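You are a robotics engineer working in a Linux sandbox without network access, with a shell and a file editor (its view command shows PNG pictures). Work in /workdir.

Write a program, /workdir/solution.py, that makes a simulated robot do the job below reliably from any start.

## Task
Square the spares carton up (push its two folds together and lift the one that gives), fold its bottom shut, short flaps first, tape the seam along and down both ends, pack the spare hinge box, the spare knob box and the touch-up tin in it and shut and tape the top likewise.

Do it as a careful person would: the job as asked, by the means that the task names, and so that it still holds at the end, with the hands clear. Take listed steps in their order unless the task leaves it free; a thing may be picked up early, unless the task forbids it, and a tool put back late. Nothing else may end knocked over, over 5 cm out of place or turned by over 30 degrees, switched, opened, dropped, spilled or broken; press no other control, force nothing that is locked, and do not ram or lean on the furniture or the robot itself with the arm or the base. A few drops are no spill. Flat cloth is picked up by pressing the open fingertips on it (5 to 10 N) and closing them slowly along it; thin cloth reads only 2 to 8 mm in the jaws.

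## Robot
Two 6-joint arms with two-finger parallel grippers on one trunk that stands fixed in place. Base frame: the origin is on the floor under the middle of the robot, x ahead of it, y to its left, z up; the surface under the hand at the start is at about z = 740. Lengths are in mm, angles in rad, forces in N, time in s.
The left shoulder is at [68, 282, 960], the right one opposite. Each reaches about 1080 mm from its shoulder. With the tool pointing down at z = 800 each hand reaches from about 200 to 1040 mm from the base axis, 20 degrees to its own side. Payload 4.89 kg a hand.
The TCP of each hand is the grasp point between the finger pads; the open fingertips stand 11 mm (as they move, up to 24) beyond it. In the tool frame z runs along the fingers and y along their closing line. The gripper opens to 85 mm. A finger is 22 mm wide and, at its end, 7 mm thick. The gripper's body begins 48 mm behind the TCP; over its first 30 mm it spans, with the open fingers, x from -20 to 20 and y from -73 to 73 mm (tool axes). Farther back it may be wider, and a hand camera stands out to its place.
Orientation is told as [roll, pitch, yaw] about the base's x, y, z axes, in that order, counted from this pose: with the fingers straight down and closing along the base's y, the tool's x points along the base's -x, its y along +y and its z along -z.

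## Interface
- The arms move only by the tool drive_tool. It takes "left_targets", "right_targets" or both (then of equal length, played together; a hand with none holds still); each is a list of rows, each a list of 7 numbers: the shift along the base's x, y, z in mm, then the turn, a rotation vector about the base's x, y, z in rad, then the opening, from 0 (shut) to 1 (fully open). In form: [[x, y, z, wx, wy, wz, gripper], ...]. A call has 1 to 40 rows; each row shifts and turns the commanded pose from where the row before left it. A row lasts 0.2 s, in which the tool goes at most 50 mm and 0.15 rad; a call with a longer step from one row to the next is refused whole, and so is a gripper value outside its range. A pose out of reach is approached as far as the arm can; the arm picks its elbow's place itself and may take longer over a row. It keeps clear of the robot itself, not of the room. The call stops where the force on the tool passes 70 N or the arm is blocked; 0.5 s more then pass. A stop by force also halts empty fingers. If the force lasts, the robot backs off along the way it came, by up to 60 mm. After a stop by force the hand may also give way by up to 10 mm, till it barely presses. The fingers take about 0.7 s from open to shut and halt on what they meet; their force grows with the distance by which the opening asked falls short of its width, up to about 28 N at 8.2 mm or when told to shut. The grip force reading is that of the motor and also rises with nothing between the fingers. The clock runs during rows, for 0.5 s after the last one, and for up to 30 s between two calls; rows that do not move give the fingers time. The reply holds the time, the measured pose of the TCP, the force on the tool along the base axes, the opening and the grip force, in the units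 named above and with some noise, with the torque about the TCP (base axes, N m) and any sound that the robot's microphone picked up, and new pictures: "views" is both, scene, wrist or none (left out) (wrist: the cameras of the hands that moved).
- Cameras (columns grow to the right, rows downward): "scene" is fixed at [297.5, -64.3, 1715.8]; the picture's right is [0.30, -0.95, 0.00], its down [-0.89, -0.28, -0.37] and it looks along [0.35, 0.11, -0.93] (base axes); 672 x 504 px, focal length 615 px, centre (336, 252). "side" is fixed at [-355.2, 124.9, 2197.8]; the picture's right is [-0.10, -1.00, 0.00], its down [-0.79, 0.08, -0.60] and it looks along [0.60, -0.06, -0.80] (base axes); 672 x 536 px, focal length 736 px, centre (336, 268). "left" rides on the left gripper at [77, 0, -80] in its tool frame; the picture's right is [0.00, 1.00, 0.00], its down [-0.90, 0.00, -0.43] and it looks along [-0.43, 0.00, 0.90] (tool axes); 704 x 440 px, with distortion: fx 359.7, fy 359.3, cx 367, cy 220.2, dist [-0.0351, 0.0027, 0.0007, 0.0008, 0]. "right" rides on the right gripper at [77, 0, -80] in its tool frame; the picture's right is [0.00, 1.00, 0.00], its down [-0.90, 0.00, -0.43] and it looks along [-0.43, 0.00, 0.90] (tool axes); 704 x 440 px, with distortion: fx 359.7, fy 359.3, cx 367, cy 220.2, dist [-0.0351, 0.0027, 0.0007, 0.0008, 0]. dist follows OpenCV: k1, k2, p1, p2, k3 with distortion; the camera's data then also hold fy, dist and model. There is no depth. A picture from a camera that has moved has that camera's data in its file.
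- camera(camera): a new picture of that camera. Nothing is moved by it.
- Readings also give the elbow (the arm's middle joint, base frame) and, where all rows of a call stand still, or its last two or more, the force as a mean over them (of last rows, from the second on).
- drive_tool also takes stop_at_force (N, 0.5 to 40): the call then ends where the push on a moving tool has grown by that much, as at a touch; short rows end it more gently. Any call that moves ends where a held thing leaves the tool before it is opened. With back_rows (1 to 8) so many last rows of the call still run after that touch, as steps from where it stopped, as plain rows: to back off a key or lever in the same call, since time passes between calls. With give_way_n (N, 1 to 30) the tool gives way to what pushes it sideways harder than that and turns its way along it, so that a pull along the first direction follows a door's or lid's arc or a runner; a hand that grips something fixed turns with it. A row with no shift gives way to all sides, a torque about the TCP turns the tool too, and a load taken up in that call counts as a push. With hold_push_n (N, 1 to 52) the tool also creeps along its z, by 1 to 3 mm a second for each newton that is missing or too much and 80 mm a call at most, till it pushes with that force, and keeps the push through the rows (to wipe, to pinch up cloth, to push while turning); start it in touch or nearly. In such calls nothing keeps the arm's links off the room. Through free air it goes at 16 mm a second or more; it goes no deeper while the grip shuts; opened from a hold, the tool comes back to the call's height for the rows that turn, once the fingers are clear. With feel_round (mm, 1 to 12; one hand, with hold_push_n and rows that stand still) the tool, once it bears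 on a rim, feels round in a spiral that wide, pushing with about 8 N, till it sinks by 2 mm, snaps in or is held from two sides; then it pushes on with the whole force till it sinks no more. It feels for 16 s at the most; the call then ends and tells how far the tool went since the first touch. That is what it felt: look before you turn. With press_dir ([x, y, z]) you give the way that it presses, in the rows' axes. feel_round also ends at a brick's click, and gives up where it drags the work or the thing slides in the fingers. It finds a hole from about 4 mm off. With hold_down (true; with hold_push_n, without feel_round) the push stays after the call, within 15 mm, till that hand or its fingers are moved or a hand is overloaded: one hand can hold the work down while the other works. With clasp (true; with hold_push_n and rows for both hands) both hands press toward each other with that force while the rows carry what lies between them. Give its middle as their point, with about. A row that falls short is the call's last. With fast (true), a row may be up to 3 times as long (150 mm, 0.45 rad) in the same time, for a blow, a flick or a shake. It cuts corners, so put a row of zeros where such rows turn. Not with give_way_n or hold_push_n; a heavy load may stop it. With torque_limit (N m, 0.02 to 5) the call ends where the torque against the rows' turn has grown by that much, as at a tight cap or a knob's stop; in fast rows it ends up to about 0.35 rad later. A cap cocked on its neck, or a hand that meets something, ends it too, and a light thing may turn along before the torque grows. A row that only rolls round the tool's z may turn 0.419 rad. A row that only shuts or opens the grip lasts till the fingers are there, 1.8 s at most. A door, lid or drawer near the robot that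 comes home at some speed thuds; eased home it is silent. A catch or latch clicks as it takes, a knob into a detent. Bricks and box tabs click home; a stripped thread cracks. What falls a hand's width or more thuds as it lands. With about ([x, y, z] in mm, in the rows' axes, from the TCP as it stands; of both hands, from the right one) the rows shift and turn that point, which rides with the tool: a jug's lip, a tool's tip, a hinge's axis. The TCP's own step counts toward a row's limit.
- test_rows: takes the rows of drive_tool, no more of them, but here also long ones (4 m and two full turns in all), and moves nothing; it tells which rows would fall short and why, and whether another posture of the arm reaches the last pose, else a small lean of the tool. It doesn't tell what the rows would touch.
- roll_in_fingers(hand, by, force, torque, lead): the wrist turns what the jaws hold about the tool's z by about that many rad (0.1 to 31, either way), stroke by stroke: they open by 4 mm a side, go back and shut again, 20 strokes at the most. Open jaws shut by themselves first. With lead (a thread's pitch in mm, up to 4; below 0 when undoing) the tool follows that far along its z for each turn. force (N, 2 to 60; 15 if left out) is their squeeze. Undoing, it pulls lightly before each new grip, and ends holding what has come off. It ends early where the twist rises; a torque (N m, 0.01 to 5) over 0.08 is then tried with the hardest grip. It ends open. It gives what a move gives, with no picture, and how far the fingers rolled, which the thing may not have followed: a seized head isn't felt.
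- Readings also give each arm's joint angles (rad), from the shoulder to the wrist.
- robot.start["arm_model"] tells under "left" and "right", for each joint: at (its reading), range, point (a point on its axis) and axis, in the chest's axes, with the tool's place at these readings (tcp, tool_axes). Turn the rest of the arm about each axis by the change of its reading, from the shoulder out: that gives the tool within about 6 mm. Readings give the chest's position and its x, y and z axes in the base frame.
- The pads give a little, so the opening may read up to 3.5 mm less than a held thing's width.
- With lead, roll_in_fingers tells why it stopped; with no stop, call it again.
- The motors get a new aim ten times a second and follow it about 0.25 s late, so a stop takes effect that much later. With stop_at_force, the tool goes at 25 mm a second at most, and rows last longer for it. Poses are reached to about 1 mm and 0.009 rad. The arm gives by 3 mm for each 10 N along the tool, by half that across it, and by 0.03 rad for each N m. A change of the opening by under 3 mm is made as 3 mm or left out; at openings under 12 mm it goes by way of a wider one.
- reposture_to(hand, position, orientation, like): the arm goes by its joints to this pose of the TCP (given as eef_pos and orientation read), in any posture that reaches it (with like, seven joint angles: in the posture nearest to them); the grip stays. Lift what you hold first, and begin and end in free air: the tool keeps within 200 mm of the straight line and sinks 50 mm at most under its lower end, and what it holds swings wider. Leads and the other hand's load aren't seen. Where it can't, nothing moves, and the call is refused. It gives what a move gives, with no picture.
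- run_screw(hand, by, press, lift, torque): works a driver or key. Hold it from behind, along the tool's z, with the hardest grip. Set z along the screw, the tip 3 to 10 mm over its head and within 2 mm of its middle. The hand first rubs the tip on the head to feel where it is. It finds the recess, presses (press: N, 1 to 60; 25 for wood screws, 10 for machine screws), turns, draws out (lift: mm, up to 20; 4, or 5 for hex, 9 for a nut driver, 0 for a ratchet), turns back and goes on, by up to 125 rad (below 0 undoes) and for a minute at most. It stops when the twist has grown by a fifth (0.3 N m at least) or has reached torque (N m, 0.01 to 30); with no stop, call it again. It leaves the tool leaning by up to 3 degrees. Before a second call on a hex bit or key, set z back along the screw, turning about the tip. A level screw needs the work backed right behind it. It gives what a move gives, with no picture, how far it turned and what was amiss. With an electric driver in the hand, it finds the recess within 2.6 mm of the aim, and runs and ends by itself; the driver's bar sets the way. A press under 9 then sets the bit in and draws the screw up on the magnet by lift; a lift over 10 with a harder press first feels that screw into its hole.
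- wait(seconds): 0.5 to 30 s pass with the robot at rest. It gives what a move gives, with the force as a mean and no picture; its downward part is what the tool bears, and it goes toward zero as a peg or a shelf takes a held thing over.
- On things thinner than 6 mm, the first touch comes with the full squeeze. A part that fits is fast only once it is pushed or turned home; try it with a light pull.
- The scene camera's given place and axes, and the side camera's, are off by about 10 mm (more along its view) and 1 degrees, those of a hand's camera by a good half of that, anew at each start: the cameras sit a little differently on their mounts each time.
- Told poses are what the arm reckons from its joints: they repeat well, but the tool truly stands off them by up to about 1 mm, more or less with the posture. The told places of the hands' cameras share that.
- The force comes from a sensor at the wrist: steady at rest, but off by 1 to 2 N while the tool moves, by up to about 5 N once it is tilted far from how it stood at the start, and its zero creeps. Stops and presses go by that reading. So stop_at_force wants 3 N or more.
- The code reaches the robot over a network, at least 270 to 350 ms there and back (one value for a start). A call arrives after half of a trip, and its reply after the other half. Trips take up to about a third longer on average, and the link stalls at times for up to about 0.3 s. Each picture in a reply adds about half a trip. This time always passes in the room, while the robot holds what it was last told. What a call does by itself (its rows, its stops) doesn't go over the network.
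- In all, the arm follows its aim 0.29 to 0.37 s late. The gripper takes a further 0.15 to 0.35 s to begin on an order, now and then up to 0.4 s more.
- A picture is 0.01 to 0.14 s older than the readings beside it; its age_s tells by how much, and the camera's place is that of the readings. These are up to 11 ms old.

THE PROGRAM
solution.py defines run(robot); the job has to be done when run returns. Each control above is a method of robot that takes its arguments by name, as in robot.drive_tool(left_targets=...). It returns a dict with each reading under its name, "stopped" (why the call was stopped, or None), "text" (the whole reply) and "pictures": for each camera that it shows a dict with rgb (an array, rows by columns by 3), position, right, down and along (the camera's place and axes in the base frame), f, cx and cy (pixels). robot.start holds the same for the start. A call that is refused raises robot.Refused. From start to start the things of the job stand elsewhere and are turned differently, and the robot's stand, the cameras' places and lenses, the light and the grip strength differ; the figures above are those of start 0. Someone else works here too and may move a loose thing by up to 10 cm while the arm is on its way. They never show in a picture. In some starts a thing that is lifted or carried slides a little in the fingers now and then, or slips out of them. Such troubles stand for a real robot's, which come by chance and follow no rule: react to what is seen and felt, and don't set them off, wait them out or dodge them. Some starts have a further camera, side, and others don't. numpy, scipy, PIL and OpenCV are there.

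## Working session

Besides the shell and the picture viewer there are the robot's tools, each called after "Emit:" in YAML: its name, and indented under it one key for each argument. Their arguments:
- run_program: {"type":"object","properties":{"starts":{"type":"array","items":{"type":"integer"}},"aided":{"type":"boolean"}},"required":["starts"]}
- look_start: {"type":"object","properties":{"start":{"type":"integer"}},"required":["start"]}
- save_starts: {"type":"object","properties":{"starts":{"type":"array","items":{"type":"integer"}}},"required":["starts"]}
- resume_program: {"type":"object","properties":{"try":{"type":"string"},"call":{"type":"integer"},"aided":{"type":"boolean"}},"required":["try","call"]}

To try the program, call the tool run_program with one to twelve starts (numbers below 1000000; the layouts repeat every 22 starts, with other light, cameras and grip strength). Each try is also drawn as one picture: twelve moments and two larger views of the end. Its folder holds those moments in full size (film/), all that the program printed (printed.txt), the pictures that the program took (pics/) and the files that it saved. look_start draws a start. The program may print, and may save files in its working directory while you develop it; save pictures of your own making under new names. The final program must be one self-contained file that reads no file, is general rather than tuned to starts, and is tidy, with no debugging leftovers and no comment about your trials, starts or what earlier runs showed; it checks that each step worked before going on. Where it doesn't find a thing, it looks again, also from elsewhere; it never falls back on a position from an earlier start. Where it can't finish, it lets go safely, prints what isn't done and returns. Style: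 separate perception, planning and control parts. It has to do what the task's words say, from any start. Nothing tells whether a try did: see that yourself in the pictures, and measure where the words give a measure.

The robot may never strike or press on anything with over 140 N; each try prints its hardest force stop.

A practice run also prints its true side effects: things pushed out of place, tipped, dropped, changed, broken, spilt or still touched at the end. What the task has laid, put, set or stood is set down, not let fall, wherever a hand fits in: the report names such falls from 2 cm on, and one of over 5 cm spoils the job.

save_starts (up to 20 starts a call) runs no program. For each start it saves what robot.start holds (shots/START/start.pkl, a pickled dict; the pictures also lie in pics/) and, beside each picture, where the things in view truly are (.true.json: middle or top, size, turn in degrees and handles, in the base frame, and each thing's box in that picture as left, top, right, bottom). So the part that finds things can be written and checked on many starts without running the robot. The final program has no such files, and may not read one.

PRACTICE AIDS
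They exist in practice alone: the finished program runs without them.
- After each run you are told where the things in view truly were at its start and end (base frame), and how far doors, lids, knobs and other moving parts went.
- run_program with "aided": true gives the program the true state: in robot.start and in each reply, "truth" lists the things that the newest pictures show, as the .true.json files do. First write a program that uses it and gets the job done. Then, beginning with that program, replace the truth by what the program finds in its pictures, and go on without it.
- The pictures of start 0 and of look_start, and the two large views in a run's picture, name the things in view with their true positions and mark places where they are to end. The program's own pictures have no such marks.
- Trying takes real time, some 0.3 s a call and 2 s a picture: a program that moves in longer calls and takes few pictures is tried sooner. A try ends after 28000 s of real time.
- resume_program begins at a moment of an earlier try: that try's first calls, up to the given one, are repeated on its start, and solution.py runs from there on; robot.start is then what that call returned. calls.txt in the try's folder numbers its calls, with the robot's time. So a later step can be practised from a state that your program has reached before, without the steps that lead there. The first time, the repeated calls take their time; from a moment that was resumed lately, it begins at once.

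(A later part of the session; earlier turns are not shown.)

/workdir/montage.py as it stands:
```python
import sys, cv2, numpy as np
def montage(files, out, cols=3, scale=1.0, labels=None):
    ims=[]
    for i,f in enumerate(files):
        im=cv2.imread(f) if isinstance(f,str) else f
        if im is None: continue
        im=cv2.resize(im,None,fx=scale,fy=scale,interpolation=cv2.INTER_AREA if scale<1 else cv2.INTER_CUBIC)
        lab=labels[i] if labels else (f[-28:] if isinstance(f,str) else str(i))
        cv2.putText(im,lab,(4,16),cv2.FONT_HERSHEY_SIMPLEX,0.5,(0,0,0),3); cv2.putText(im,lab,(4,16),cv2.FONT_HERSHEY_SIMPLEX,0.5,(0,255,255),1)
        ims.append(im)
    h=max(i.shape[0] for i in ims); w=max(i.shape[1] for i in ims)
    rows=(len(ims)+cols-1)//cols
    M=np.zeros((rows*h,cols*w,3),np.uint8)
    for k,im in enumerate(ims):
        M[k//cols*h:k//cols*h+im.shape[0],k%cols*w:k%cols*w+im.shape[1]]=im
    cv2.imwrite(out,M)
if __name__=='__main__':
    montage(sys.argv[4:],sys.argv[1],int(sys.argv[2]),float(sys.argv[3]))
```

View /workdir/v/m1.png

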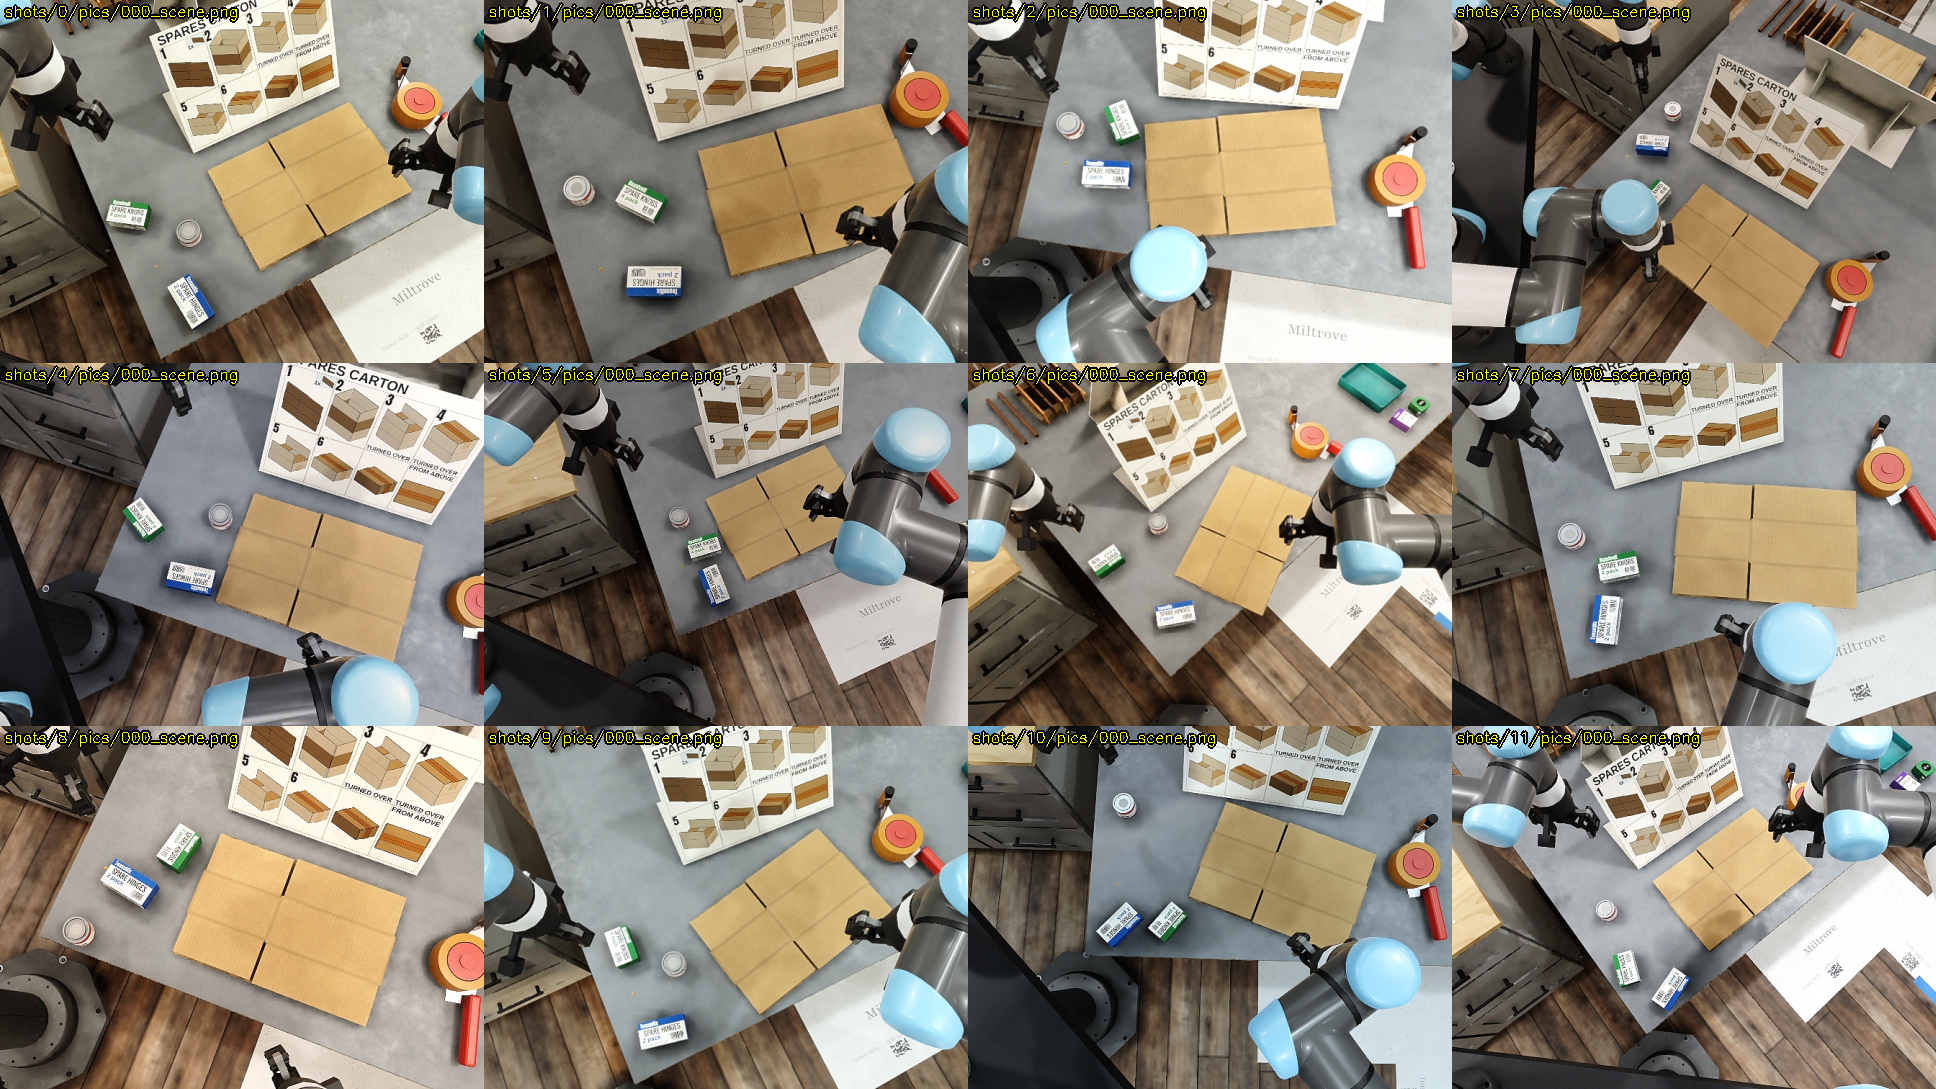

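View /workdir/v/m2.png

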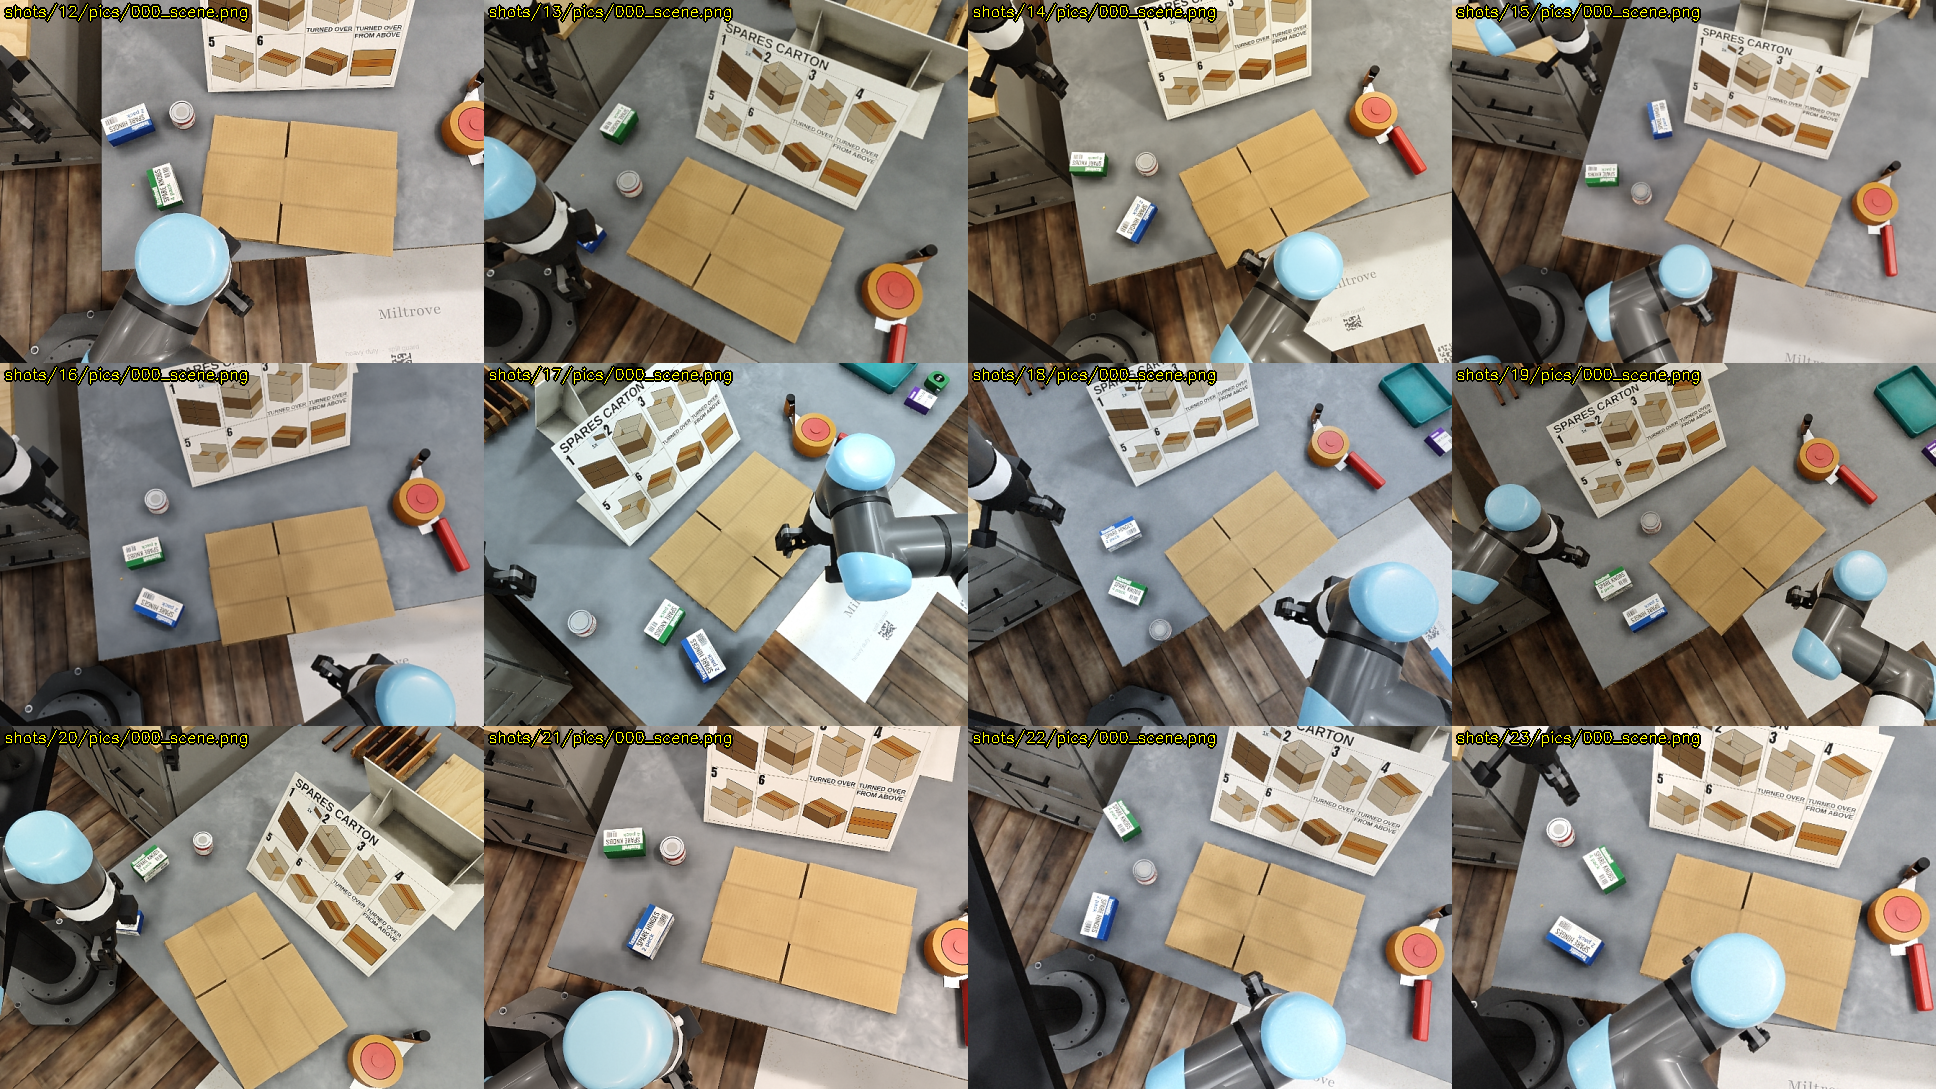

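```bash
cd /workdir; mkdir -p dev; cat > dev/base0.py <<'E'
import numpy as np, cv2, json
from scipy.spatial.transform import Rotation as Rot
R0=np.diag([-1.,1.,-1.])
def unit(v): v=np.asarray(v,float); return v/np.linalg.norm(v)
def Rz(a): return Rot.from_euler('z',a).as_matrix()
def frame(z,x):
    z=unit(z); x=np.asarray(x,float); x=unit(x-z*(x@z)); return np.column_stack([x,np.cross(z,x),z])
def look_frame(along,right):
    """tool rotation so that the hand camera looks along `along`"""
    a=unit(along); r=np.asarray(right,float); r=unit(r-a*(r@a)); d=np.cross(a,r)
    C=np.column_stack([r,d,a]); Ct=np.column_stack([[0,1,0],[-0.9028,0,-0.43],[-0.43,0,0.9028]])
    return Rot.from_matrix(C@Ct.T).as_matrix()
class Bot:
    def __init__(s,robot):
        s.r=robot; s.last=robot.start; s.g={h:min(1,robot.start[h+'_width']/85.) for h in('left','right')}; s.n=0
        s.cmd={h:s.pose(h) for h in('left','right')}
    def pose(s,h):
        return np.array(s.last[h+'_eef_pos'],float), Rot.from_euler('xyz',s.last[h+'_orientation']).as_matrix()@R0
    def F(s,h): return np.array(s.last[h+'_contact_force'])
    def rows(s,cur,wps,step,astep):
        hs=list(wps); out={h:[] for h in hs}; cur=dict(cur); g=dict(s.g)
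        for k in range(len(wps[hs[0]])):
            n=1; D={}
            for h in hs:
                w=wps[h][k]; p,R=np.asarray(w[0],float),w[1]
                if len(w)>2 and w[2] is not None: g[h]=w[2]
                dp=p-cur[h][0]; rv=Rot.from_matrix(R@cur[h][1].T).as_rotvec(); D[h]=(dp,rv)
                n=max(n,int(np.ceil(np.linalg.norm(dp)/step)),int(np.ceil(np.linalg.norm(rv)/astep))); cur[h]=(p,R)
            for h in hs: out[h]+= [[*map(float,D[h][0]/n),*map(float,D[h][1]/n),float(g[h])]]*n
        return out,cur,g
    def go(s,left=None,right=None,step=45,astep=0.14,hold=0,**kw):
        wps={h:(w if isinstance(w,list) else [w]) for h,w in(('left',left),('right',right)) if w is not None}
        out,cur,g=s.rows({h:s.cmd[h] for h in wps},wps,step,astep)
        for h in out: out[h]+=[[0,0,0,0,0,0,float(g[h])]]*hold
        N=len(next(iter(out.values()))); s.g=g
        for i in range(0,N,40):
            s.last=s.r.drive_tool(**{h+'_targets':out[h][i:i+40] for h in out},**kw)
            if s.last['stopped']:
                print('STOP',s.last['stopped'])
                for h in out: s.cmd[h]=s.pose(h)
                return s.last
        s.cmd.update(cur); return s.last
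    def show(s,tag=''):
        L=s.last
        print(tag,'t',L['time_s'],*[f"| {h[0]} p{L[h+'_eef_pos']} F{L[h+'_contact_force']} T{L[h+'_torque']} w{L[h+'_width']} gf{L[h+'_grip_force']}" for h in('left','right')], L.get('sound',''))
    def look(s,h,eye,at,right):
        R=look_frame(np.subtract(at,eye),right); p=np.array(eye,float)-R@[77,0,-80]
        s.go(**{h:(p,R)}); print('look err',np.round(s.pose(h)[0]-p,1),s.last[h+'_joint angles']); return s.r.camera(camera=h)
def truth(rep): return {t['name'].replace('spares carton','c').strip():t for t in rep.get('truth',[])}
E
cat > dev/e1.py <<'E'
def run(robot):
    b=Bot(robot)
    T=robot.start.get('truth'); print(type(T), str(T)[:600])
    u=unit([1,-1,0]); v=unit([1,1,0]); Z=np.array([0,0,1.])
    L=np.array([925,119,873.])
    b.look('left',L-v*260+Z*130-u*80,L-u*80,-u)
    print(b.last['text']); print([k for k in b.last])
    b.look('left',L-v*260+Z*130+u*80,L+u*80,-u)
    b.go(left=([550,315,1100],R0))
    G=np.array([976,-327,769.])
    b.go(right=([760,-300,1080],R0))
    b.look('right',G+Z*260,G+[1,0,0],[0,1,0])
    a=np.array([np.cos(np.radians(55)),np.sin(np.radians(55)),0]); n=np.cross(Z,a)
    b.look('right',G+a*90+Z*190,G+a*90+[1,0,0],[0,1,0])
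    b.look('right',G+a*90+Z*160+n*130,G+a*90,a)
    b.look('right',G-a*30+Z*160+n*160,G-a*30,a)
    r=robot.camera(camera='scene'); print(r['text']); print(json.dumps(r.get('truth')))
E
cat dev/base0.py dev/e1.py > solution.py
```

```text
(no output)
```

Emit:
run_program:
  starts: [0]
  aided: true

```text
start 0: the program ran to its end; ended at 21 s after 15 calls; force stops 0; side effects: none; picture: runs/003_start0/film.png
truly, at the start (base frame, mm): spares carton middle [661.0, -25.0, 742.0], turned -45.0 degrees; spare hinge box middle [373.0, 82.0, 760.0], turned -129.0 degrees; spares carton inside top [630.0, -56.0, 828.0], turned -45.0 degrees; spare knob box middle [511.0, 282.0, 760.0], turned -81.0 degrees; touch-up tin middle [511.0, 137.0, 761.0], turned 68.0 degrees; spares carton back bottom flap middle [715.0, -211.0, 752.0], turned to 0.0 degrees (shut 90.0, open 0.0); spares carton back wall middle [781.0, -145.0, 752.0], turned to 178.0 degrees (shut 90.0, open 0.0); spares carton front bottom flap middle [595.0, -91.0, 742.0], turned to 0.0 degrees (shut 90.0, open 0.0); spares carton left bottom flap middle [573.0, -64.0, 749.0], turned to 0.0 degrees (shut 90.0, open 0.0); spares carton back top flap middle [848.0, -79.0, 752.0], turned to 0.0 degrees (shut 90.0, open 0.0); spares carton left wall middle [636.0, 0.0, 749.0], turned to 2.0 degrees (shut 90.0, open 0.0); red tape gun middle [976.0, -327.0, 769.0], turned 55.0 degrees; spares carton front top flap middle [727.0, 42.0, 742.0], turned to 0.0 degrees (shut 90.0, open 0.0); spares carton left top flap middle [700.0, 64.0, 749.0], turned to 0.0 degrees (shut 90.0, open 0.0)
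truly, at the end (base frame, mm): spares carton middle [661.0, -25.0, 742.0], turned -45.0 degrees; spare hinge box middle [373.0, 82.0, 760.0], turned -129.0 degrees; spares carton inside top [630.0, -56.0, 828.0], turned -45.0 degrees; spare knob box middle [511.0, 282.0, 760.0], turned -81.0 degrees; touch-up tin middle [511.0, 137.0, 761.0], turned 68.0 degrees; spares carton back bottom flap middle [715.0, -211.0, 752.0], turned to 0.0 degrees (shut 90.0, open 0.0); spares carton back wall middle [781.0, -145.0, 752.0], turned to 178.0 degrees (shut 90.0, open 0.0); red tape gun middle [976.0, -327.0, 769.0], turned 55.0 degrees; spares carton front bottom flap middle [595.0, -91.0, 742.0], turned to 0.0 degrees (shut 90.0, open 0.0); spares carton back top flap middle [848.0, -79.0, 752.0], turned to 0.0 degrees (shut 90.0, open 0.0); spares carton left bottom flap middle [573.0, -64.0, 749.0], turned to 0.0 degrees (shut 90.0, open 0.0)
truly, parts that move: spares carton back bottom flap turns from 90 (shut) to 0 (open) degrees: 0 at the start, 0 to 0 on the way, 0 at the end; spares carton back wall turns from 90 (shut) to 0 (open) degrees: 178 at the start, 178 to 178 on the way, 178 at the end; spares carton front bottom flap turns from 90 (shut) to 0 (open) degrees: 0 at the start, 0 to 0 on the way, 0 at the end; spares carton left bottom flap turns from 90 (shut) to 0 (open) degrees: 0 at the start, 0 to 0 on the way, 0 at the end; spares carton back top flap turns from 90 (shut) to 0 (open) degrees: 0 at the start, 0 to 0 on the way, 0 at the end; spares carton left wall turns from 90 (shut) to 0 (open) degrees: 2 at the start, 2 to 2 on the way, 2 at the end; spares carton front top flap turns from 90 (shut) to 0 (open) degrees: 0 at the start, 0 to 0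 on the way, 0 at the end; spares carton left top flap turns from 90 (shut) to 0 (open) degrees: 0 at the start, 0 to 0 on the way, 0 at the end
ngles', 'right_elbow', "left joints allow a turn about the tool's z of", 'chest position', 'chest axes', 'truth', 'pictures']
look err [-6.2  6.   0.2] [0.525, 1.307, 0.0, 0.037, 1.546, 2.204, 1.244]
look err [-138.9   14.3   85.5] [-0.031, 1.168, 0.0, 0.042, 1.016, 1.576, -0.031]
look err [-188.5  -53.2  148.9] [-0.024, 1.185, 0.0, 0.021, 1.012, 1.574, -0.023]
look err [-188.3  -53.1  149.1] [0.098, 0.522, 0.0, 1.395, 2.297, 1.88, 0.651]
look err [-187.7  -53.1  148.5] [-0.016, 0.279, 0.0, 1.791, 2.578, 1.881, 0.515]
taken
[{"name": "spares carton", "centre": [661.0, -25.0, 742.0], "size": [240.0, 101.0, 4.0], "yaw": -45.0, "tilt": 0, "foot_top_z": [740.0, 743.0]}, {"name": "spare hinge box", "centre": [373.0, 82.0, 760.0], "size": [100.0, 54.0, 40.0], "yaw": -129.0, "tilt": 0, "foot_top_z": [740.0, 780.0]}, {"name": "spares carton inside", "top": [630.0, -56.0, 828.0], "size": [228.0, 158.0], "yaw": -45.0}, {"name": "spare knob box", "centre": [511.0, 282.0, 760.0], "size": [85.0, 52.0, 40.0], "yaw": -81.0, "tilt": 0, "foot_top_z": [740.0, 780.0]}, {"name": "touch-up tin", "centre": [511.0, 137.0, 761.0], "size": [52.0, 52.0, 42.0], "yaw": 68.0, "tilt": 0, "foot_top_z": [740.0, 782.0]}, {"name": "spares carton back bottom flap", "centre": [715.0, -211.0, 752.0], "handles": [[718.0, -263.0, 752.0]], "moves": "turns", "axis": [0.71, -0.71, 0.0], "pivot": [745.0, -181.0, 752.0], "now": 0.0, "shut_open": [90.0, 0.0]}, {"name": "spares carton back wall", "centre": [781.0, -145.0, 752.0], "moves": "turns", "axis": [-0.71, -0.71, 0.0], "pivot": [866.0, -230.0, 750.0], "now": 178.0, "shut_open": [90.0, 0.0]}, {"name": "red tape gun",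 "centre": [976.0, -327.0, 769.0], "size": [307.0, 125.0, 58.0], "yaw": 55.0, "tilt": 0, "foot_top_z": [740.0, 798.0], "handles": [[936.0, -413.0, 769.0]]}, {"name": "spares carton front bottom flap", "centre": [595.0, -91.0, 742.0], "handles": [[543.0, -88.0, 742.0]], "moves": "turns", "axis": [-0.71, 0.71, 0.0], "pivot": [625.0, -61.0, 742.0], "now": 0.0, "shut_open": [90.0, 0.0]}, {"name": "spares carton back top flap", "centre": [848.0, -79.0, 752.0], "handles": [[872.0, -54.0, 752.0]], "moves": "turns", "axis": [-0.71, 0.71, 0.0], "pivot": [817.0, -109.0, 752.0], "now": 0.0, "shut_open": [90.0, 0.0]}, {"name": "spares carton left bottom flap", "centre": [573.0, -64.0, 749.0], "handles": [[567.0, -107.0, 750.0]], "moves": "turns", "axis": [0.71, -0.71, 0.03], "pivot": [603.0, -33.0, 749.0], "now": 0.0, "shut_open": [90.0, 0.0]}]
```

```bash
cd /workdir; ls runs/003_start0 runs/003_start0/pics; cut -c1-900 runs/003_start0/printed.txt | head -40; cat runs/003_start0/calls.txt | cut -c1-200; python3 montage.py v/a.png 2 1.2 $(ls runs/003_start0/pics/*left.png | tail -2)
```

```text
runs/003_start0:
calls.txt
film
film.png
pics
printed.txt
solution.py

runs/003_start0/pics:
000_left.json
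000_left.png
000_right.json
000_right.png
000_scene.json
000_scene.png
000_side.json
000_side.png
002_left.json
002_left.png
005_left.json
005_left.png
010_right.json
010_right.png
012_right.json
012_right.png
015_right.json
015_right.png
017_right.json
017_right.png
018_scene.json
018_scene.png
<class 'list'> [{'name': 'spares carton', 'centre': [661.0, -25.0, 742.0], 'size': [240.0, 101.0, 4.0], 'yaw': -45.0, 'tilt': 0, 'foot_top_z': [740.0, 743.0]}, {'name': 'spare hinge box', 'centre': [373.0, 82.0, 760.0], 'size': [100.0, 54.0, 40.0], 'yaw': -129.0, 'tilt': 0, 'foot_top_z': [740.0, 780.0]}, {'name': 'spares carton inside', 'top': [630.0, -56.0, 828.0], 'size': [228.0, 158.0], 'yaw': -45.0}, {'name': 'spare knob box', 'centre': [511.0, 282.0, 760.0], 'size': [85.0, 52.0, 40.0], 'yaw': -81.0, 'tilt': 0, 'foot_top_z': [740.0, 780.0]}, {'name': 'touch-up tin', 'centre': [511.0, 137.0, 761.0], 'size
look err [-0.6 -0.5  0.3] [0.473, 0.695, 0.0, 1.218, 2.15, 2.194, 1.183]
time_s: 2.7
left_eef_pos: [761.7, 68.9, 987.6]
left_orientation: [-0.003, -0.661, 0.787]
left_contact_force: [-1.1, 0.5, 2.5]
left_torque: [-0.24, 0.0, -0.11]
left_width: 85.2
left_grip_force: 0.0
left_joint angles: [0.473, 0.695, 0.0, 1.218, 2.15, 2.194, 1.183]
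left_elbow: [299.1, 290.0, 1286.9]
right_eef_pos: [681.2, -273.4, 989.0]
right_orientation: [0.0, 0.0, -0.002]
right_contact_force: [0.2, 0.3, 0.0]
right_torque: [-0.04, 0.03, 0.0]
right_width: 85.2
right_grip_force: 0.1
right_joint angles: [0.021, 0.368, 0.0, 1.529, 1.897, 1.571, 0.021]
right_elbow: [213.0, -409.9, 1356.9]
left joints allow a turn about the tool's z of: [4.189, -1.745]
chest position: [0.1, 0.0, 960.1]
chest axes: [[1.0, -0.0002, 0.0001], [0.0002, 1.0, -0.0001], [-0.0001, 0.0001, 1.0]]
['stopped', 'text', 'time_s', 'left_eef_pos', 'left_orientation', 'left_contact_force', 'left_torque', 'left_width', 'left_grip_force', 'left_joint angles', 'left_elbow', 'right_eef_pos', 'right_orientation', 'right_contact_force', 'right_torque', 'right_width', 'right_grip_force', 'right_joint angles', 'right_elbow', "left joints allow a turn about the tool's z of", 'chest position', 'chest axes', 'truth', 'pictures']
look err [-6.2  6.   0.2] [0.525, 1.307, 0.0, 0.037, 1.546, 2.204, 1.244]
look err [-138.9   14.3   85.5] [-0.031, 1.168, 0.0, 0.042, 1.016, 1.576, -0.031]
look err [-188.5  -53.2  148.9] [-0.024, 1.185, 0.0, 0.021, 1.012, 1.574, -0.023]
look err [-188.3  -53.1  149.1] [0.098, 0.522, 0.0, 1.395, 2.297, 1.88, 0.651]
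look err [-187.7  -53.1  148.5] [-0.016, 0.279, 0.0, 1.791, 2.578, 1.881, 0.515]
taken
[{"name": "spares carton", "centre": [661.0, -25.0, 742.0], "size": [240.0, 101.0, 4.0], "yaw": -45.0, "tilt": 0, "foot_top_z": [740.0, 743.0]}, {"name": "spare hinge box", "centre": [373.0, 82.0, 760.0], "size": [100.0, 54.0, 40.0], "yaw": -129.0, "tilt": 0, "foot_top_z": [740.0, 780.0]}, {"name": "spares carton inside", "top": [630.0, -56.0, 828.0], "size": [228.0, 158.0], "yaw": -45.0}, {"name": "spare knob box", "centre": [511.0, 282.0, 760.0], "size": [85.0, 52.0, 40.0], "yaw": -81.0, "tilt": 0, "foot_top_z": [740.0, 780.0]}, {"name": "touch-up tin", "centre": [511.0, 137.0, 761.0], "size": [52.0, 52.0, 42.0], "yaw": 68.0, "tilt": 0, "foot_top_z": [740.0, 782.0]}, {"name": "spares carton back bottom flap", "centre": [715.0, -211.0, 752.0], "handles": [[718.0, -263.0, 752.0]], "moves": "turns", "axis": [0.71, -0.71, 0.0], "pivot": [745.0, -181.0, 752.0], "now": 0.0, "shut_open": [90.
1 2.7 s drive_tool
2 3.0 s camera
3 5.2 s drive_tool
4 5.5 s camera
5 9.3 s drive_tool
6 10.9 s drive_tool
7 12.8 s drive_tool
8 13.1 s camera
9 14.5 s drive_tool
10 14.8 s camera
11 17.5 s drive_tool
12 17.8 s camera
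13 19.6 s drive_tool
14 19.9 s camera
15 20.4 s camera
```

View /workdir/v/a.png

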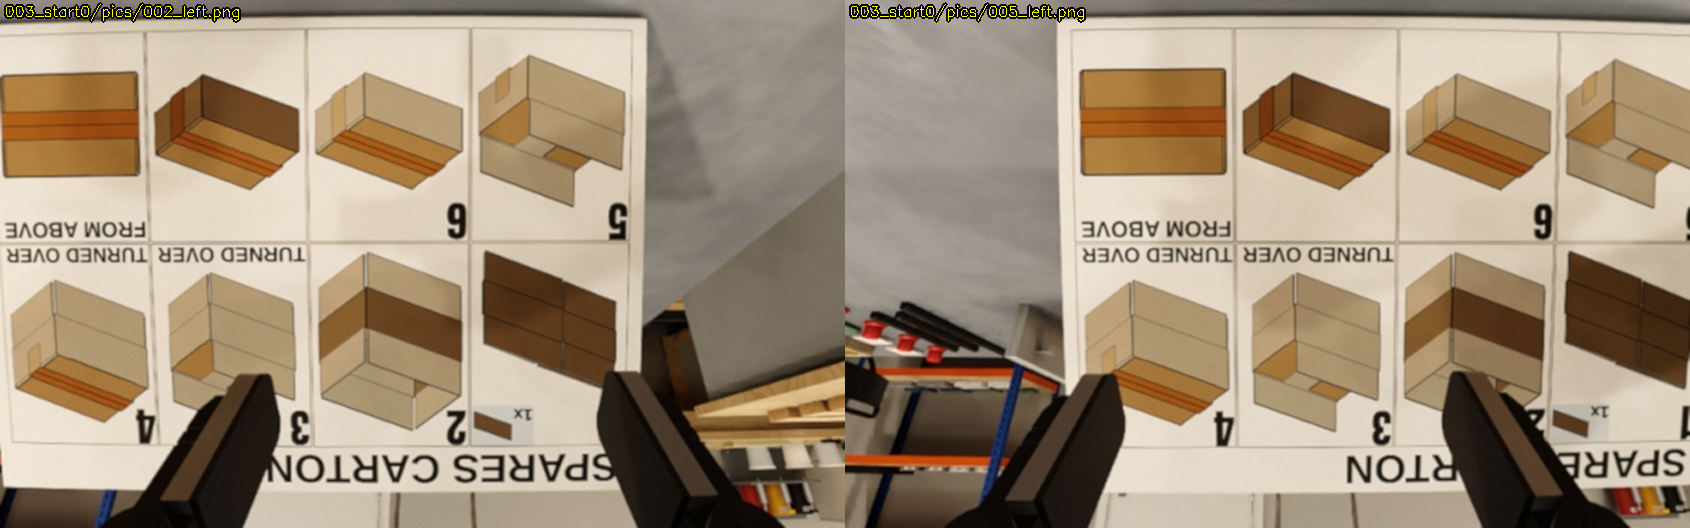

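```bash
cd /workdir; python3 - <<'E'
import pickle,numpy as np
from scipy.spatial.transform import Rotation as Rot
np.set_printoptions(precision=3,suppress=True)
for s in (0,1,5):
  d=pickle.load(open(f'shots/{s}/start.pkl','rb'))
  print(s,d['chest position'],d['left_eef_pos'],d['right_eef_pos'],d['left_orientation'],d['right_orientation'])
  for h in('left','right'):
    m=d['arm_model'][h]
    P=np.array(m['point']);A=np.array(m['axis']);tcp=np.array(m['tcp']);R=np.array(m['tool_axes']).T
    # bring to zero
    for j in range(6,-1,-1):
        if j==2: continue
        r=Rot.from_rotvec(-A[j]/np.linalg.norm(A[j])*m['at'][j]).as_matrix()
        tcp=P[j]+r@(tcp-P[j]);R=r@R
        for k in range(j+1,7): P[k]=P[j]+r@(P[k]-P[j]);A[k]=r@A[k]
    if s==0: print(h,'\n',np.hstack([P,A]),tcp,'\n',R)
    else: print(tcp)
for s in range(40):
  d=pickle.load(open(f'shots/{s}/start.pkl','rb'))
  print(s,d['left_eef_pos'],d['right_eef_pos'],d['pictures']['scene']['position'],d['pictures']['scene']['f'],d['pictures']['side']['position'],d['pictures']['left']['f'],d['pictures']['scene']['rgb'].shape,d['pictures']['left']['rgb'].shape) if s<12 else 0
E
python3 montage.py v/a.png 2 1.0 runs/003_start0/pics/01[0257]_right.png
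```

```text
0 [0.1, 0.0, 960.1] [552.5, 315.2, 1076.9] [681.3, -273.3, 988.9] [0.0, 0.0, 0.0] [0.0, 0.0, 0.0]
left 
 [[ 60.    420.      0.      0.      0.     -1.   ]
 [ 59.965 281.956   0.     -0.      1.      0.   ]
 [ 59.965 281.956   0.      0.      0.      0.   ]
 [ 60.04  412.96  425.002  -0.      1.     -0.   ]
 [ 60.1   412.993 816.972   0.     -1.     -0.   ]
 [ 60.123 285.965 816.972   1.      0.     -0.   ]
 [160.101 185.97  816.971  -0.      1.      0.   ]] [160.104  43.97  816.897] 
 [[-1. -0.  0.]
 [-0.  0. -1.]
 [ 0. -1. -0.]]
right 
 [[  60.    -420.       0.       0.       0.       1.   ]
 [  60.042 -281.972    0.       0.       1.       0.   ]
 [  60.042 -281.972    0.       0.       0.       0.   ]
 [  59.984 -413.034  424.976    0.       1.      -0.   ]
 [  59.928 -412.948  816.988   -0.      -1.       0.   ]
 [  59.942 -286.021  816.988   -1.       0.       0.   ]
 [ 159.99  -185.95   816.987    0.       1.       0.   ]] [159.93  -43.95  817.062] 
 [[-1.  0.  0.]
 [ 0. -0.  1.]
 [ 0.  1.  0.]]
1 [0.1, -0.0, 959.9] [616.2, 196.8, 1031.6] [540.3, -354.8, 1056.3] [0.0, -0.002, 0.0] [0.0, -0.002, 0.0]
[160.053  43.94  816.932]
[160.048 -43.991 817.018]
5 [-0.1, -0.2, 960.0] [592.0, 194.1, 1069.5] [626.4, -269.9, 1089.3] [0.0, -0.002, 0.0] [0.0, 0.0, 0.0]
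[159.872  43.963 817.099]
[160.027 -43.975 817.041]
0 [552.5, 315.2, 1076.9] [681.3, -273.3, 988.9] [ 297.5  -64.3 1715.8] 615.2 [-355.2  124.9 2197.8] 359.7 (504, 672, 3) (440, 704, 3)
1 [616.2, 196.8, 1031.6] [540.3, -354.8, 1056.3] [ 355.8 -197.3 1728.6] 692.4 [ 788.6 -674.6 1570.7] 359.7 (504, 672, 3) (440, 704, 3)
2 [544.0, 135.7, 1020.7] [545.6, -284.2, 982.8] [ 575.6 -319.2 1746.3] 622.9 [ 761.  -918.  1830.4] 359.7 (504, 672, 3) (440, 704, 3)
3 [550.8, 104.3, 991.6] [530.0, -363.5, 988.4] [ 606.7 -548.6 1736.9] 493.4 [  822.4 -1172.1  2243.3] 359.7 (504, 672, 3) (440, 704, 3)
4 [610.5, 118.4, 1043.5] [615.1, -435.2, 1045.8] [ 525.5 -360.8 1754.1] 626.2 [ -61.   -88.5 1902.2] 359.7 (504, 672, 3) (440, 704, 3)
5 [592.0, 194.1, 1069.5] [626.4, -269.9, 1089.3] [ 345.  -172.2 1729. ] 498.5 [ 777.1 -716.4 1580.4] 359.7 (504, 672, 3) (440, 704, 3)
6 [611.7, 287.6, 1002.4] [594.0, -267.0, 1025.9] [ 302.4  -66.  1708. ] 493.4 [ 877.5 -819.6 1367.9] 359.7 (504, 672, 3) (440, 704, 3)
7 [638.2, 286.2, 1014.3] [513.4, -225.9, 1034.2] [ 461.4 -147.  1740.7] 634.8 [ 814.  -602.3 1583.5] 359.7 (504, 672, 3) (440, 704, 3)
8 [541.1, 146.7, 1019.2] [647.4, -410.4, 1017.9] [ 629.9 -293.8 1733.4] 691.7 [  40.1   51.9 1426.4] 359.7 (504, 672, 3) (440, 704, 3)
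9 [543.0, 139.8, 1008.0] [686.9, -384.6, 1058.0] [ 461.3 -204.2 1738.3] 595.0 [-343.4  -44.9 2136.4] 359.7 (504, 672, 3) (440, 704, 3)
10 [622.1, 254.3, 985.6] [617.9, -361.8, 1045.2] [ 488.9 -222.4 1783.2] 581.2 [ -79.8  -95.9 1910.4] 359.7 (504, 672, 3) (440, 704, 3)
11 [686.0, 245.3, 985.7] [694.3, -265.4, 1038.5] [ 304.   -86.3 1697.4] 469.7 [1081.9  245.  1542. ] 359.7 (504, 672, 3) (440, 704, 3)
```

View /workdir/v/a.png

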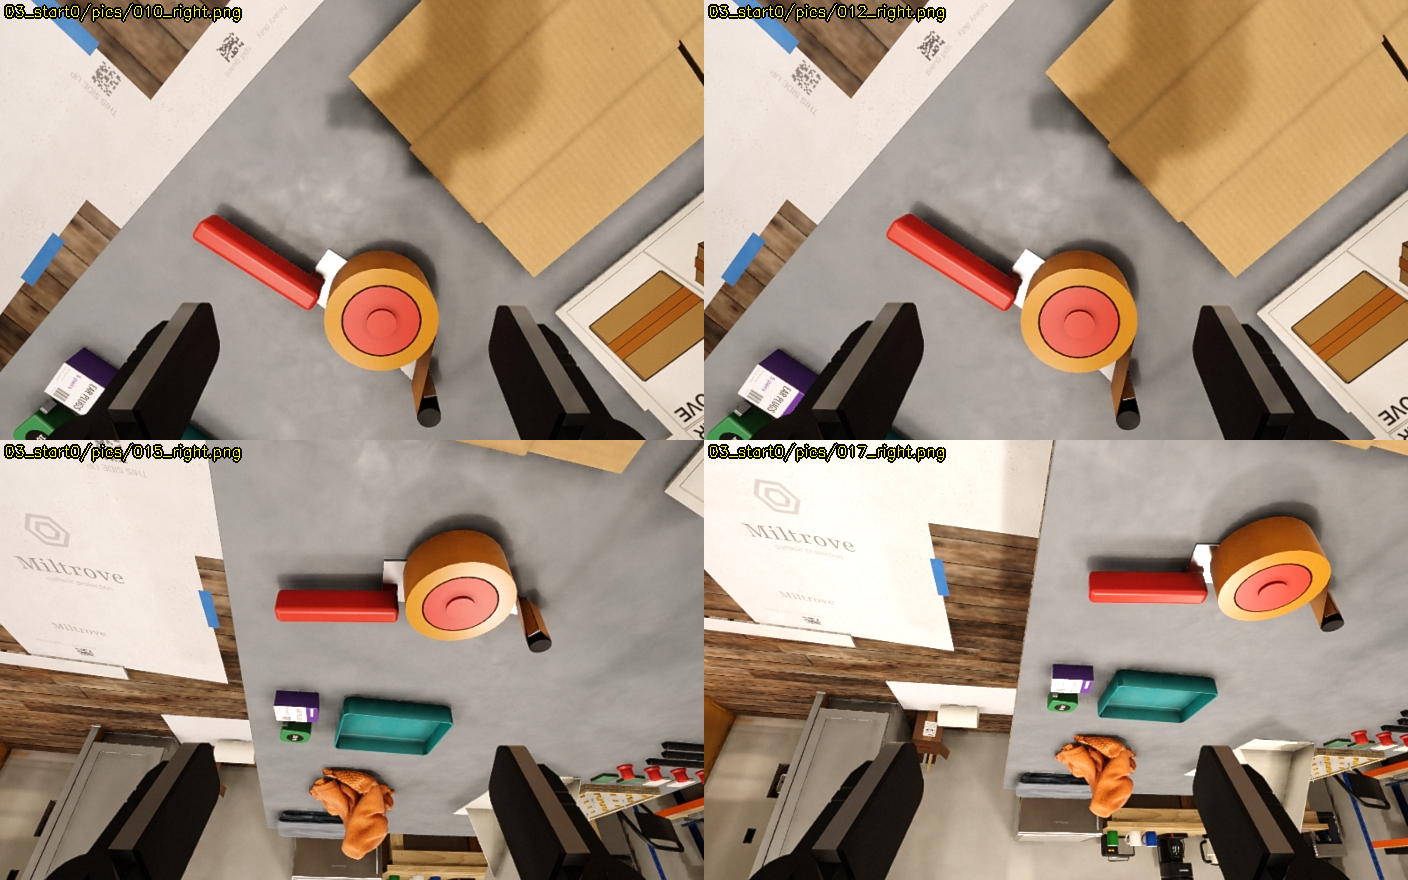

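```bash
cd /workdir; cat > dev/kin.py <<'E'
import numpy as np, cv2, json, math
from scipy.spatial.transform import Rotation as Rot
np.set_printoptions(precision=2,suppress=True,linewidth=200)
R0=np.diag([-1.,1.,-1.]); X,Y,Z=np.eye(3); rad=np.radians; deg=np.degrees
def unit(v): v=np.asarray(v,float); return v/np.linalg.norm(v)
def turn(axis,a): return Rot.from_rotvec(unit(axis)*a).as_matrix()
def Rz(a): return turn(Z,a)
def frame(z,x):
    z=unit(z); x=np.asarray(x,float); x=unit(x-z*(x@z)); return np.column_stack([x,np.cross(z,x),z])
def frame_zy(z,y):
    z=unit(z); y=np.asarray(y,float); y=unit(y-z*(y@z)); return np.column_stack([np.cross(y,z),y,z])
LIM=np.array([[-2.967,2.967],[-1.658,1.955],[0.035,2.862],[-1.152,4.765],[-2.967,2.967],[-3.054,3.054]])
MIR=np.diag([1.,-1,1])
def _rx(a): c,s=math.cos(a),math.sin(a); return np.array([[1,0,0],[0,c,-s],[0,s,c]])
def _ry(a): c,s=math.cos(a),math.sin(a); return np.array([[c,0,s],[0,1,0],[-s,0,c]])
def _rz(a): c,s=math.cos(a),math.sin(a); return np.array([[c,-s,0],[s,c,0],[0,0,1]])
RT0=np.array([[-1,0,0],[0,0,1],[0,1,0.]])
def fk(h,q):
    """points: shoulder, elbow(out), elbow(in), wrist1, wrist2, wrist3, tcp ; R"""
    b=np.array([60,-420,960.]); A=_rz(q[0]); B=A@_ry(q[1]); C=B@_ry(q[2]); D=C@_ry(-q[3]); E=D@_rx(-q[4]); R=E@_ry(q[5])@RT0
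    sh=b+A@[0,138,0]; e1=sh+B@[0,0,425]; e2=e1+A@[0,-131,0]; w1=e2+C@[0,0,392]; w2=w1+A@[0,127,0]; w3=w2+D@[100,0,0]; t=w3+R[:,2]*242
    P=np.array([sh,e1,e2,w1,w2,w3,t])
    if h=='left': return P@MIR, MIR@R@MIR
    return P,R
def ik(h,p,R,flip=1):
    """six joint angles (elbow up); flip=sign of wrist 2; None if out of reach"""
    p=np.asarray(p,float)
    if h=='left': p=MIR@p; R=MIR@R@MIR
    w=p-R[:,2]*242-[60,-420,960]; r=math.hypot(w[0],w[1])
    if r<140: return None
    q0=math.atan2(w[1],w[0])-math.asin(134/r); A=_rz(q0); w=A.T@w; M=A.T@R@RT0.T
    q4=flip*math.acos(max(-1,min(1,M[1,1]))); 
    # M = Ry(a) Rx(-q4) Ry(q5)
    s=-math.sin(q4)
    if abs(s)<1e-6: return None
    a=math.atan2(M[0,1]/s,M[2,1]/s); q5=math.atan2(M[1,0]/s,-M[1,2]/s)
    x=w[0]-100*math.cos(a); z=w[2]+100*math.sin(a); d2=x*x+z*z; c=(d2-425**2-392**2)/(2*425*392)
    if abs(c)>1: return None
    q2=math.acos(c); q1=math.atan2(x,z)-math.atan2(392*math.sin(q2),425+392*c); q3=(q1+q2-a+1.335)%(2*math.pi)-1.335
    return np.array([q0,q1,q2,q3,q4,q5])
def margin(q):
    if q is None: return -9
    return min(np.min(q-LIM[:,0]),np.min(LIM[:,1]-q),abs(q[4]))
def q6(q7): return np.delete(np.array(q7,float),2)
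def q7(q): return [float(x) for x in np.insert(q,2,0)]
E
cat > dev/bot.py <<'E'
CT=Rot.from_matrix(np.column_stack([[0,1,0],[-0.9028,0,-0.43],[-0.43,0,0.9028]])).as_matrix()
def look_pose(eye,at,right):
    a=unit(np.subtract(at,eye)); r=np.asarray(right,float); r=unit(r-a*(r@a)); R=np.column_stack([r,np.cross(a,r),a])@CT.T
    return np.array(eye,float)-R@[77,0,-80],R
class Bot:
    def __init__(s,robot):
        s.r=robot; s.last=robot.start; s.g={h:min(1,max(0,robot.start[h+'_width']/85.)) for h in('left','right')}; s.n=0
        s.cmd={h:s.pose(h) for h in('left','right')}; s.T={}; s.note(robot.start)
    def note(s,rep):
        for t in rep.get('truth') or []: s.T[t['name'].replace('spares carton','c').strip()]=t
    def pose(s,h):
        return np.array(s.last[h+'_eef_pos'],float), Rot.from_euler('xyz',s.last[h+'_orientation']).as_matrix()@R0
    def q(s,h): return q6(s.last[h+'_joint angles'])
    def F(s,h): return np.array(s.last[h+'_contact_force'])
    def rows(s,cur,wps,step,astep):
        hs=list(wps); out={h:[] for h in hs}; cur=dict(cur); g=dict(s.g)
        for k in range(len(wps[hs[0]])):
            n=1; D={}
            for h in hs:
                w=wps[h][k]; p,R=np.asarray(w[0],float),w[1]
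                if len(w)>2 and w[2] is not None: g[h]=w[2]
                m=margin(ik(h,p,R,np.sign(s.q(h)[4])))
                if m<0.02: print('WARN reach',h,p,round(m,2))
                dp=p-cur[h][0]; rv=Rot.from_matrix(R@cur[h][1].T).as_rotvec(); D[h]=(dp,rv)
                n=max(n,int(np.ceil(np.linalg.norm(dp)/step)),int(np.ceil(np.linalg.norm(rv)/astep))); cur[h]=(p,R)
            for h in hs: out[h]+= [[*map(float,D[h][0]/n),*map(float,D[h][1]/n),float(g[h])]]*n
        return out,cur,g
    def go(s,left=None,right=None,step=45,astep=0.14,hold=0,**kw):
        wps={h:(w if isinstance(w,list) else [w]) for h,w in(('left',left),('right',right)) if w is not None}
        out,cur,g=s.rows({h:s.cmd[h] for h in wps},wps,step,astep)
        for h in out: out[h]+=[[0,0,0,0,0,0,float(g[h])]]*hold
        N=len(next(iter(out.values()))); s.g=g
        for i in range(0,N,40):
            s.last=s.r.drive_tool(**{h+'_targets':out[h][i:i+40] for h in out},**kw); s.note(s.last); s.n+=1
            if s.last['stopped']:
                print('STOP',s.last['stopped'])
                for h in out: s.cmd[h]=s.pose(h)
                return s.last
        s.cmd.update(cur)
        for h in out:
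            e=np.linalg.norm(s.pose(h)[0]-cur[h][0])
            if e>8: print('off',h,s.pose(h)[0]-cur[h][0]); s.cmd[h]=s.pose(h)
        return s.last
    def by(s,h,d,g=None,**kw): return s.go(**{h:(s.cmd[h][0]+d,s.cmd[h][1],g)},**kw)
    def grip(s,h,g): return s.go(**{h:(*s.cmd[h],g)},hold=1)
    def repost(s,h,p,R,flip=1):
        q=ik(h,p,R,flip); print('repost',h,q)
        s.last=s.r.reposture_to(hand=h,position=[float(x) for x in p],orientation=[float(x) for x in Rot.from_matrix(R@R0.T).as_euler('xyz')],like=q7(q)); s.cmd[h]=(np.array(p,float),R); s.n+=1
        if s.last['stopped']: print('STOP',s.last['stopped']); s.cmd[h]=s.pose(h)
    def show(s,tag='',hs=('left','right')):
        L=s.last
        print(tag,'#%d'%s.n,*[f"| {h[0]} p{np.round(L[h+'_eef_pos']).astype(int)} F{L[h+'_contact_force']} T{L[h+'_torque']} w{L[h+'_width']}/{L[h+'_grip_force']}" for h in hs], *[f'{k}:{L[k]}' for k in L if 'sound' in k or 'hear' in k])
    def cam(s,c):
        r=s.r.camera(camera=c); s.n+=1; s.note(r); return r
    def look(s,h,eye,at,right):
        s.go(**{h:look_pose(eye,at,right)}); return s.cam(h)
    def state(s,c='scene',tag=''):
        r=s.cam(c); o=[]
        for t in sorted(r.get('truth',[]),key=lambda t:t['name']):
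            n=t['name'].replace('spares carton','').strip()
            if 'now' in t: o.append(''.join(w[0] for w in n.split())+'=%d'%t['now'])
            elif n=='' or 'gun' in n: o.append(f"{n[-3:]}{[int(x) for x in t['centre']]} y{t['yaw']:.0f} t{t['tilt']}")
        print(tag,'#%d'%s.n,*o); return r
E
cat > mk.sh <<'E'
#!/bin/bash
cd /workdir; cat dev/kin.py dev/bot.py "$@" > solution.py; python3 -m py_compile solution.py
E
chmod +x mk.sh
cat dev/kin.py dev/bot.py > /tmp/t.py; cat >> /tmp/t.py <<'E'
import pickle
d=pickle.load(open('shots/0/start.pkl','rb'))
for h in('left','right'):
    P,R=fk(h,q6(d[h+'_joint angles'])); print(P[-1],d[h+'_eef_pos'],P[2],d[h+'_elbow'],R.ravel(), ik(h,d[h+'_eef_pos'],R0),d[h+'_joint angles'])
print(ik('left',[761.7, 68.9, 987.6],Rot.from_euler('xyz',[-0.003, -0.661, 0.787]).as_matrix()@R0),[0.473, 0.695, 0.0, 1.218, 2.15, 2.194, 1.183])
G=np.array([976,-327,769.]); a=np.array([np.cos(rad(55)),np.sin(rad(55)),0]); n=np.cross(Z,a)
N=G+a*140-n*20
for eye,at,r in [(N+Z*150-X*60,N,Y),(N+Z*130+n*60,N,a),(N+Z*110+n*130,N,a),(N+Z*120+Y*60-X*70,N,Y+X),(G+Z*230-X*90,G,Y)]:
    p,R=look_pose(eye,at,r); print(p,ik('right',p,R),ik('right',p,R,-1))
E
python3 /tmp/t.py
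```

```text
[ 552.49  314.91 1077.47] [552.5, 315.2, 1076.9] [  59.14  412.94 1385.  ] [59.2, 413.1, 1385.1] [-1. -0.  0.  0.  1.  0. -0.  0. -1.] [-0.06 -0.    1.74  1.74  1.57 -0.06] [-0.059, -0.003, 0.0, 1.742, 1.74, 1.571, -0.059]
[ 681.27 -272.97  988.93] [681.3, -273.3, 988.9] [ 212.71 -409.79 1356.55] [213.0, -409.9, 1356.9] [-1.  0.  0. -0.  1. -0. -0. -0. -1.] [0.02 0.37 1.53 1.9  1.57 0.02] [0.021, 0.368, 0.0, 1.529, 1.897, 1.571, 0.021]
[0.47 0.69 1.22 2.15 2.19 1.18] [0.473, 0.695, 0.0, 1.218, 2.15, 2.194, 1.183]
[1084.41 -223.79  834.24] None None
[1085.81 -232.98  818.07] None None
[1050.65 -208.36  837.77] None None
[1071.12 -225.27  826.82] None None
[ 957.09 -327.    913.7 ] None None
```

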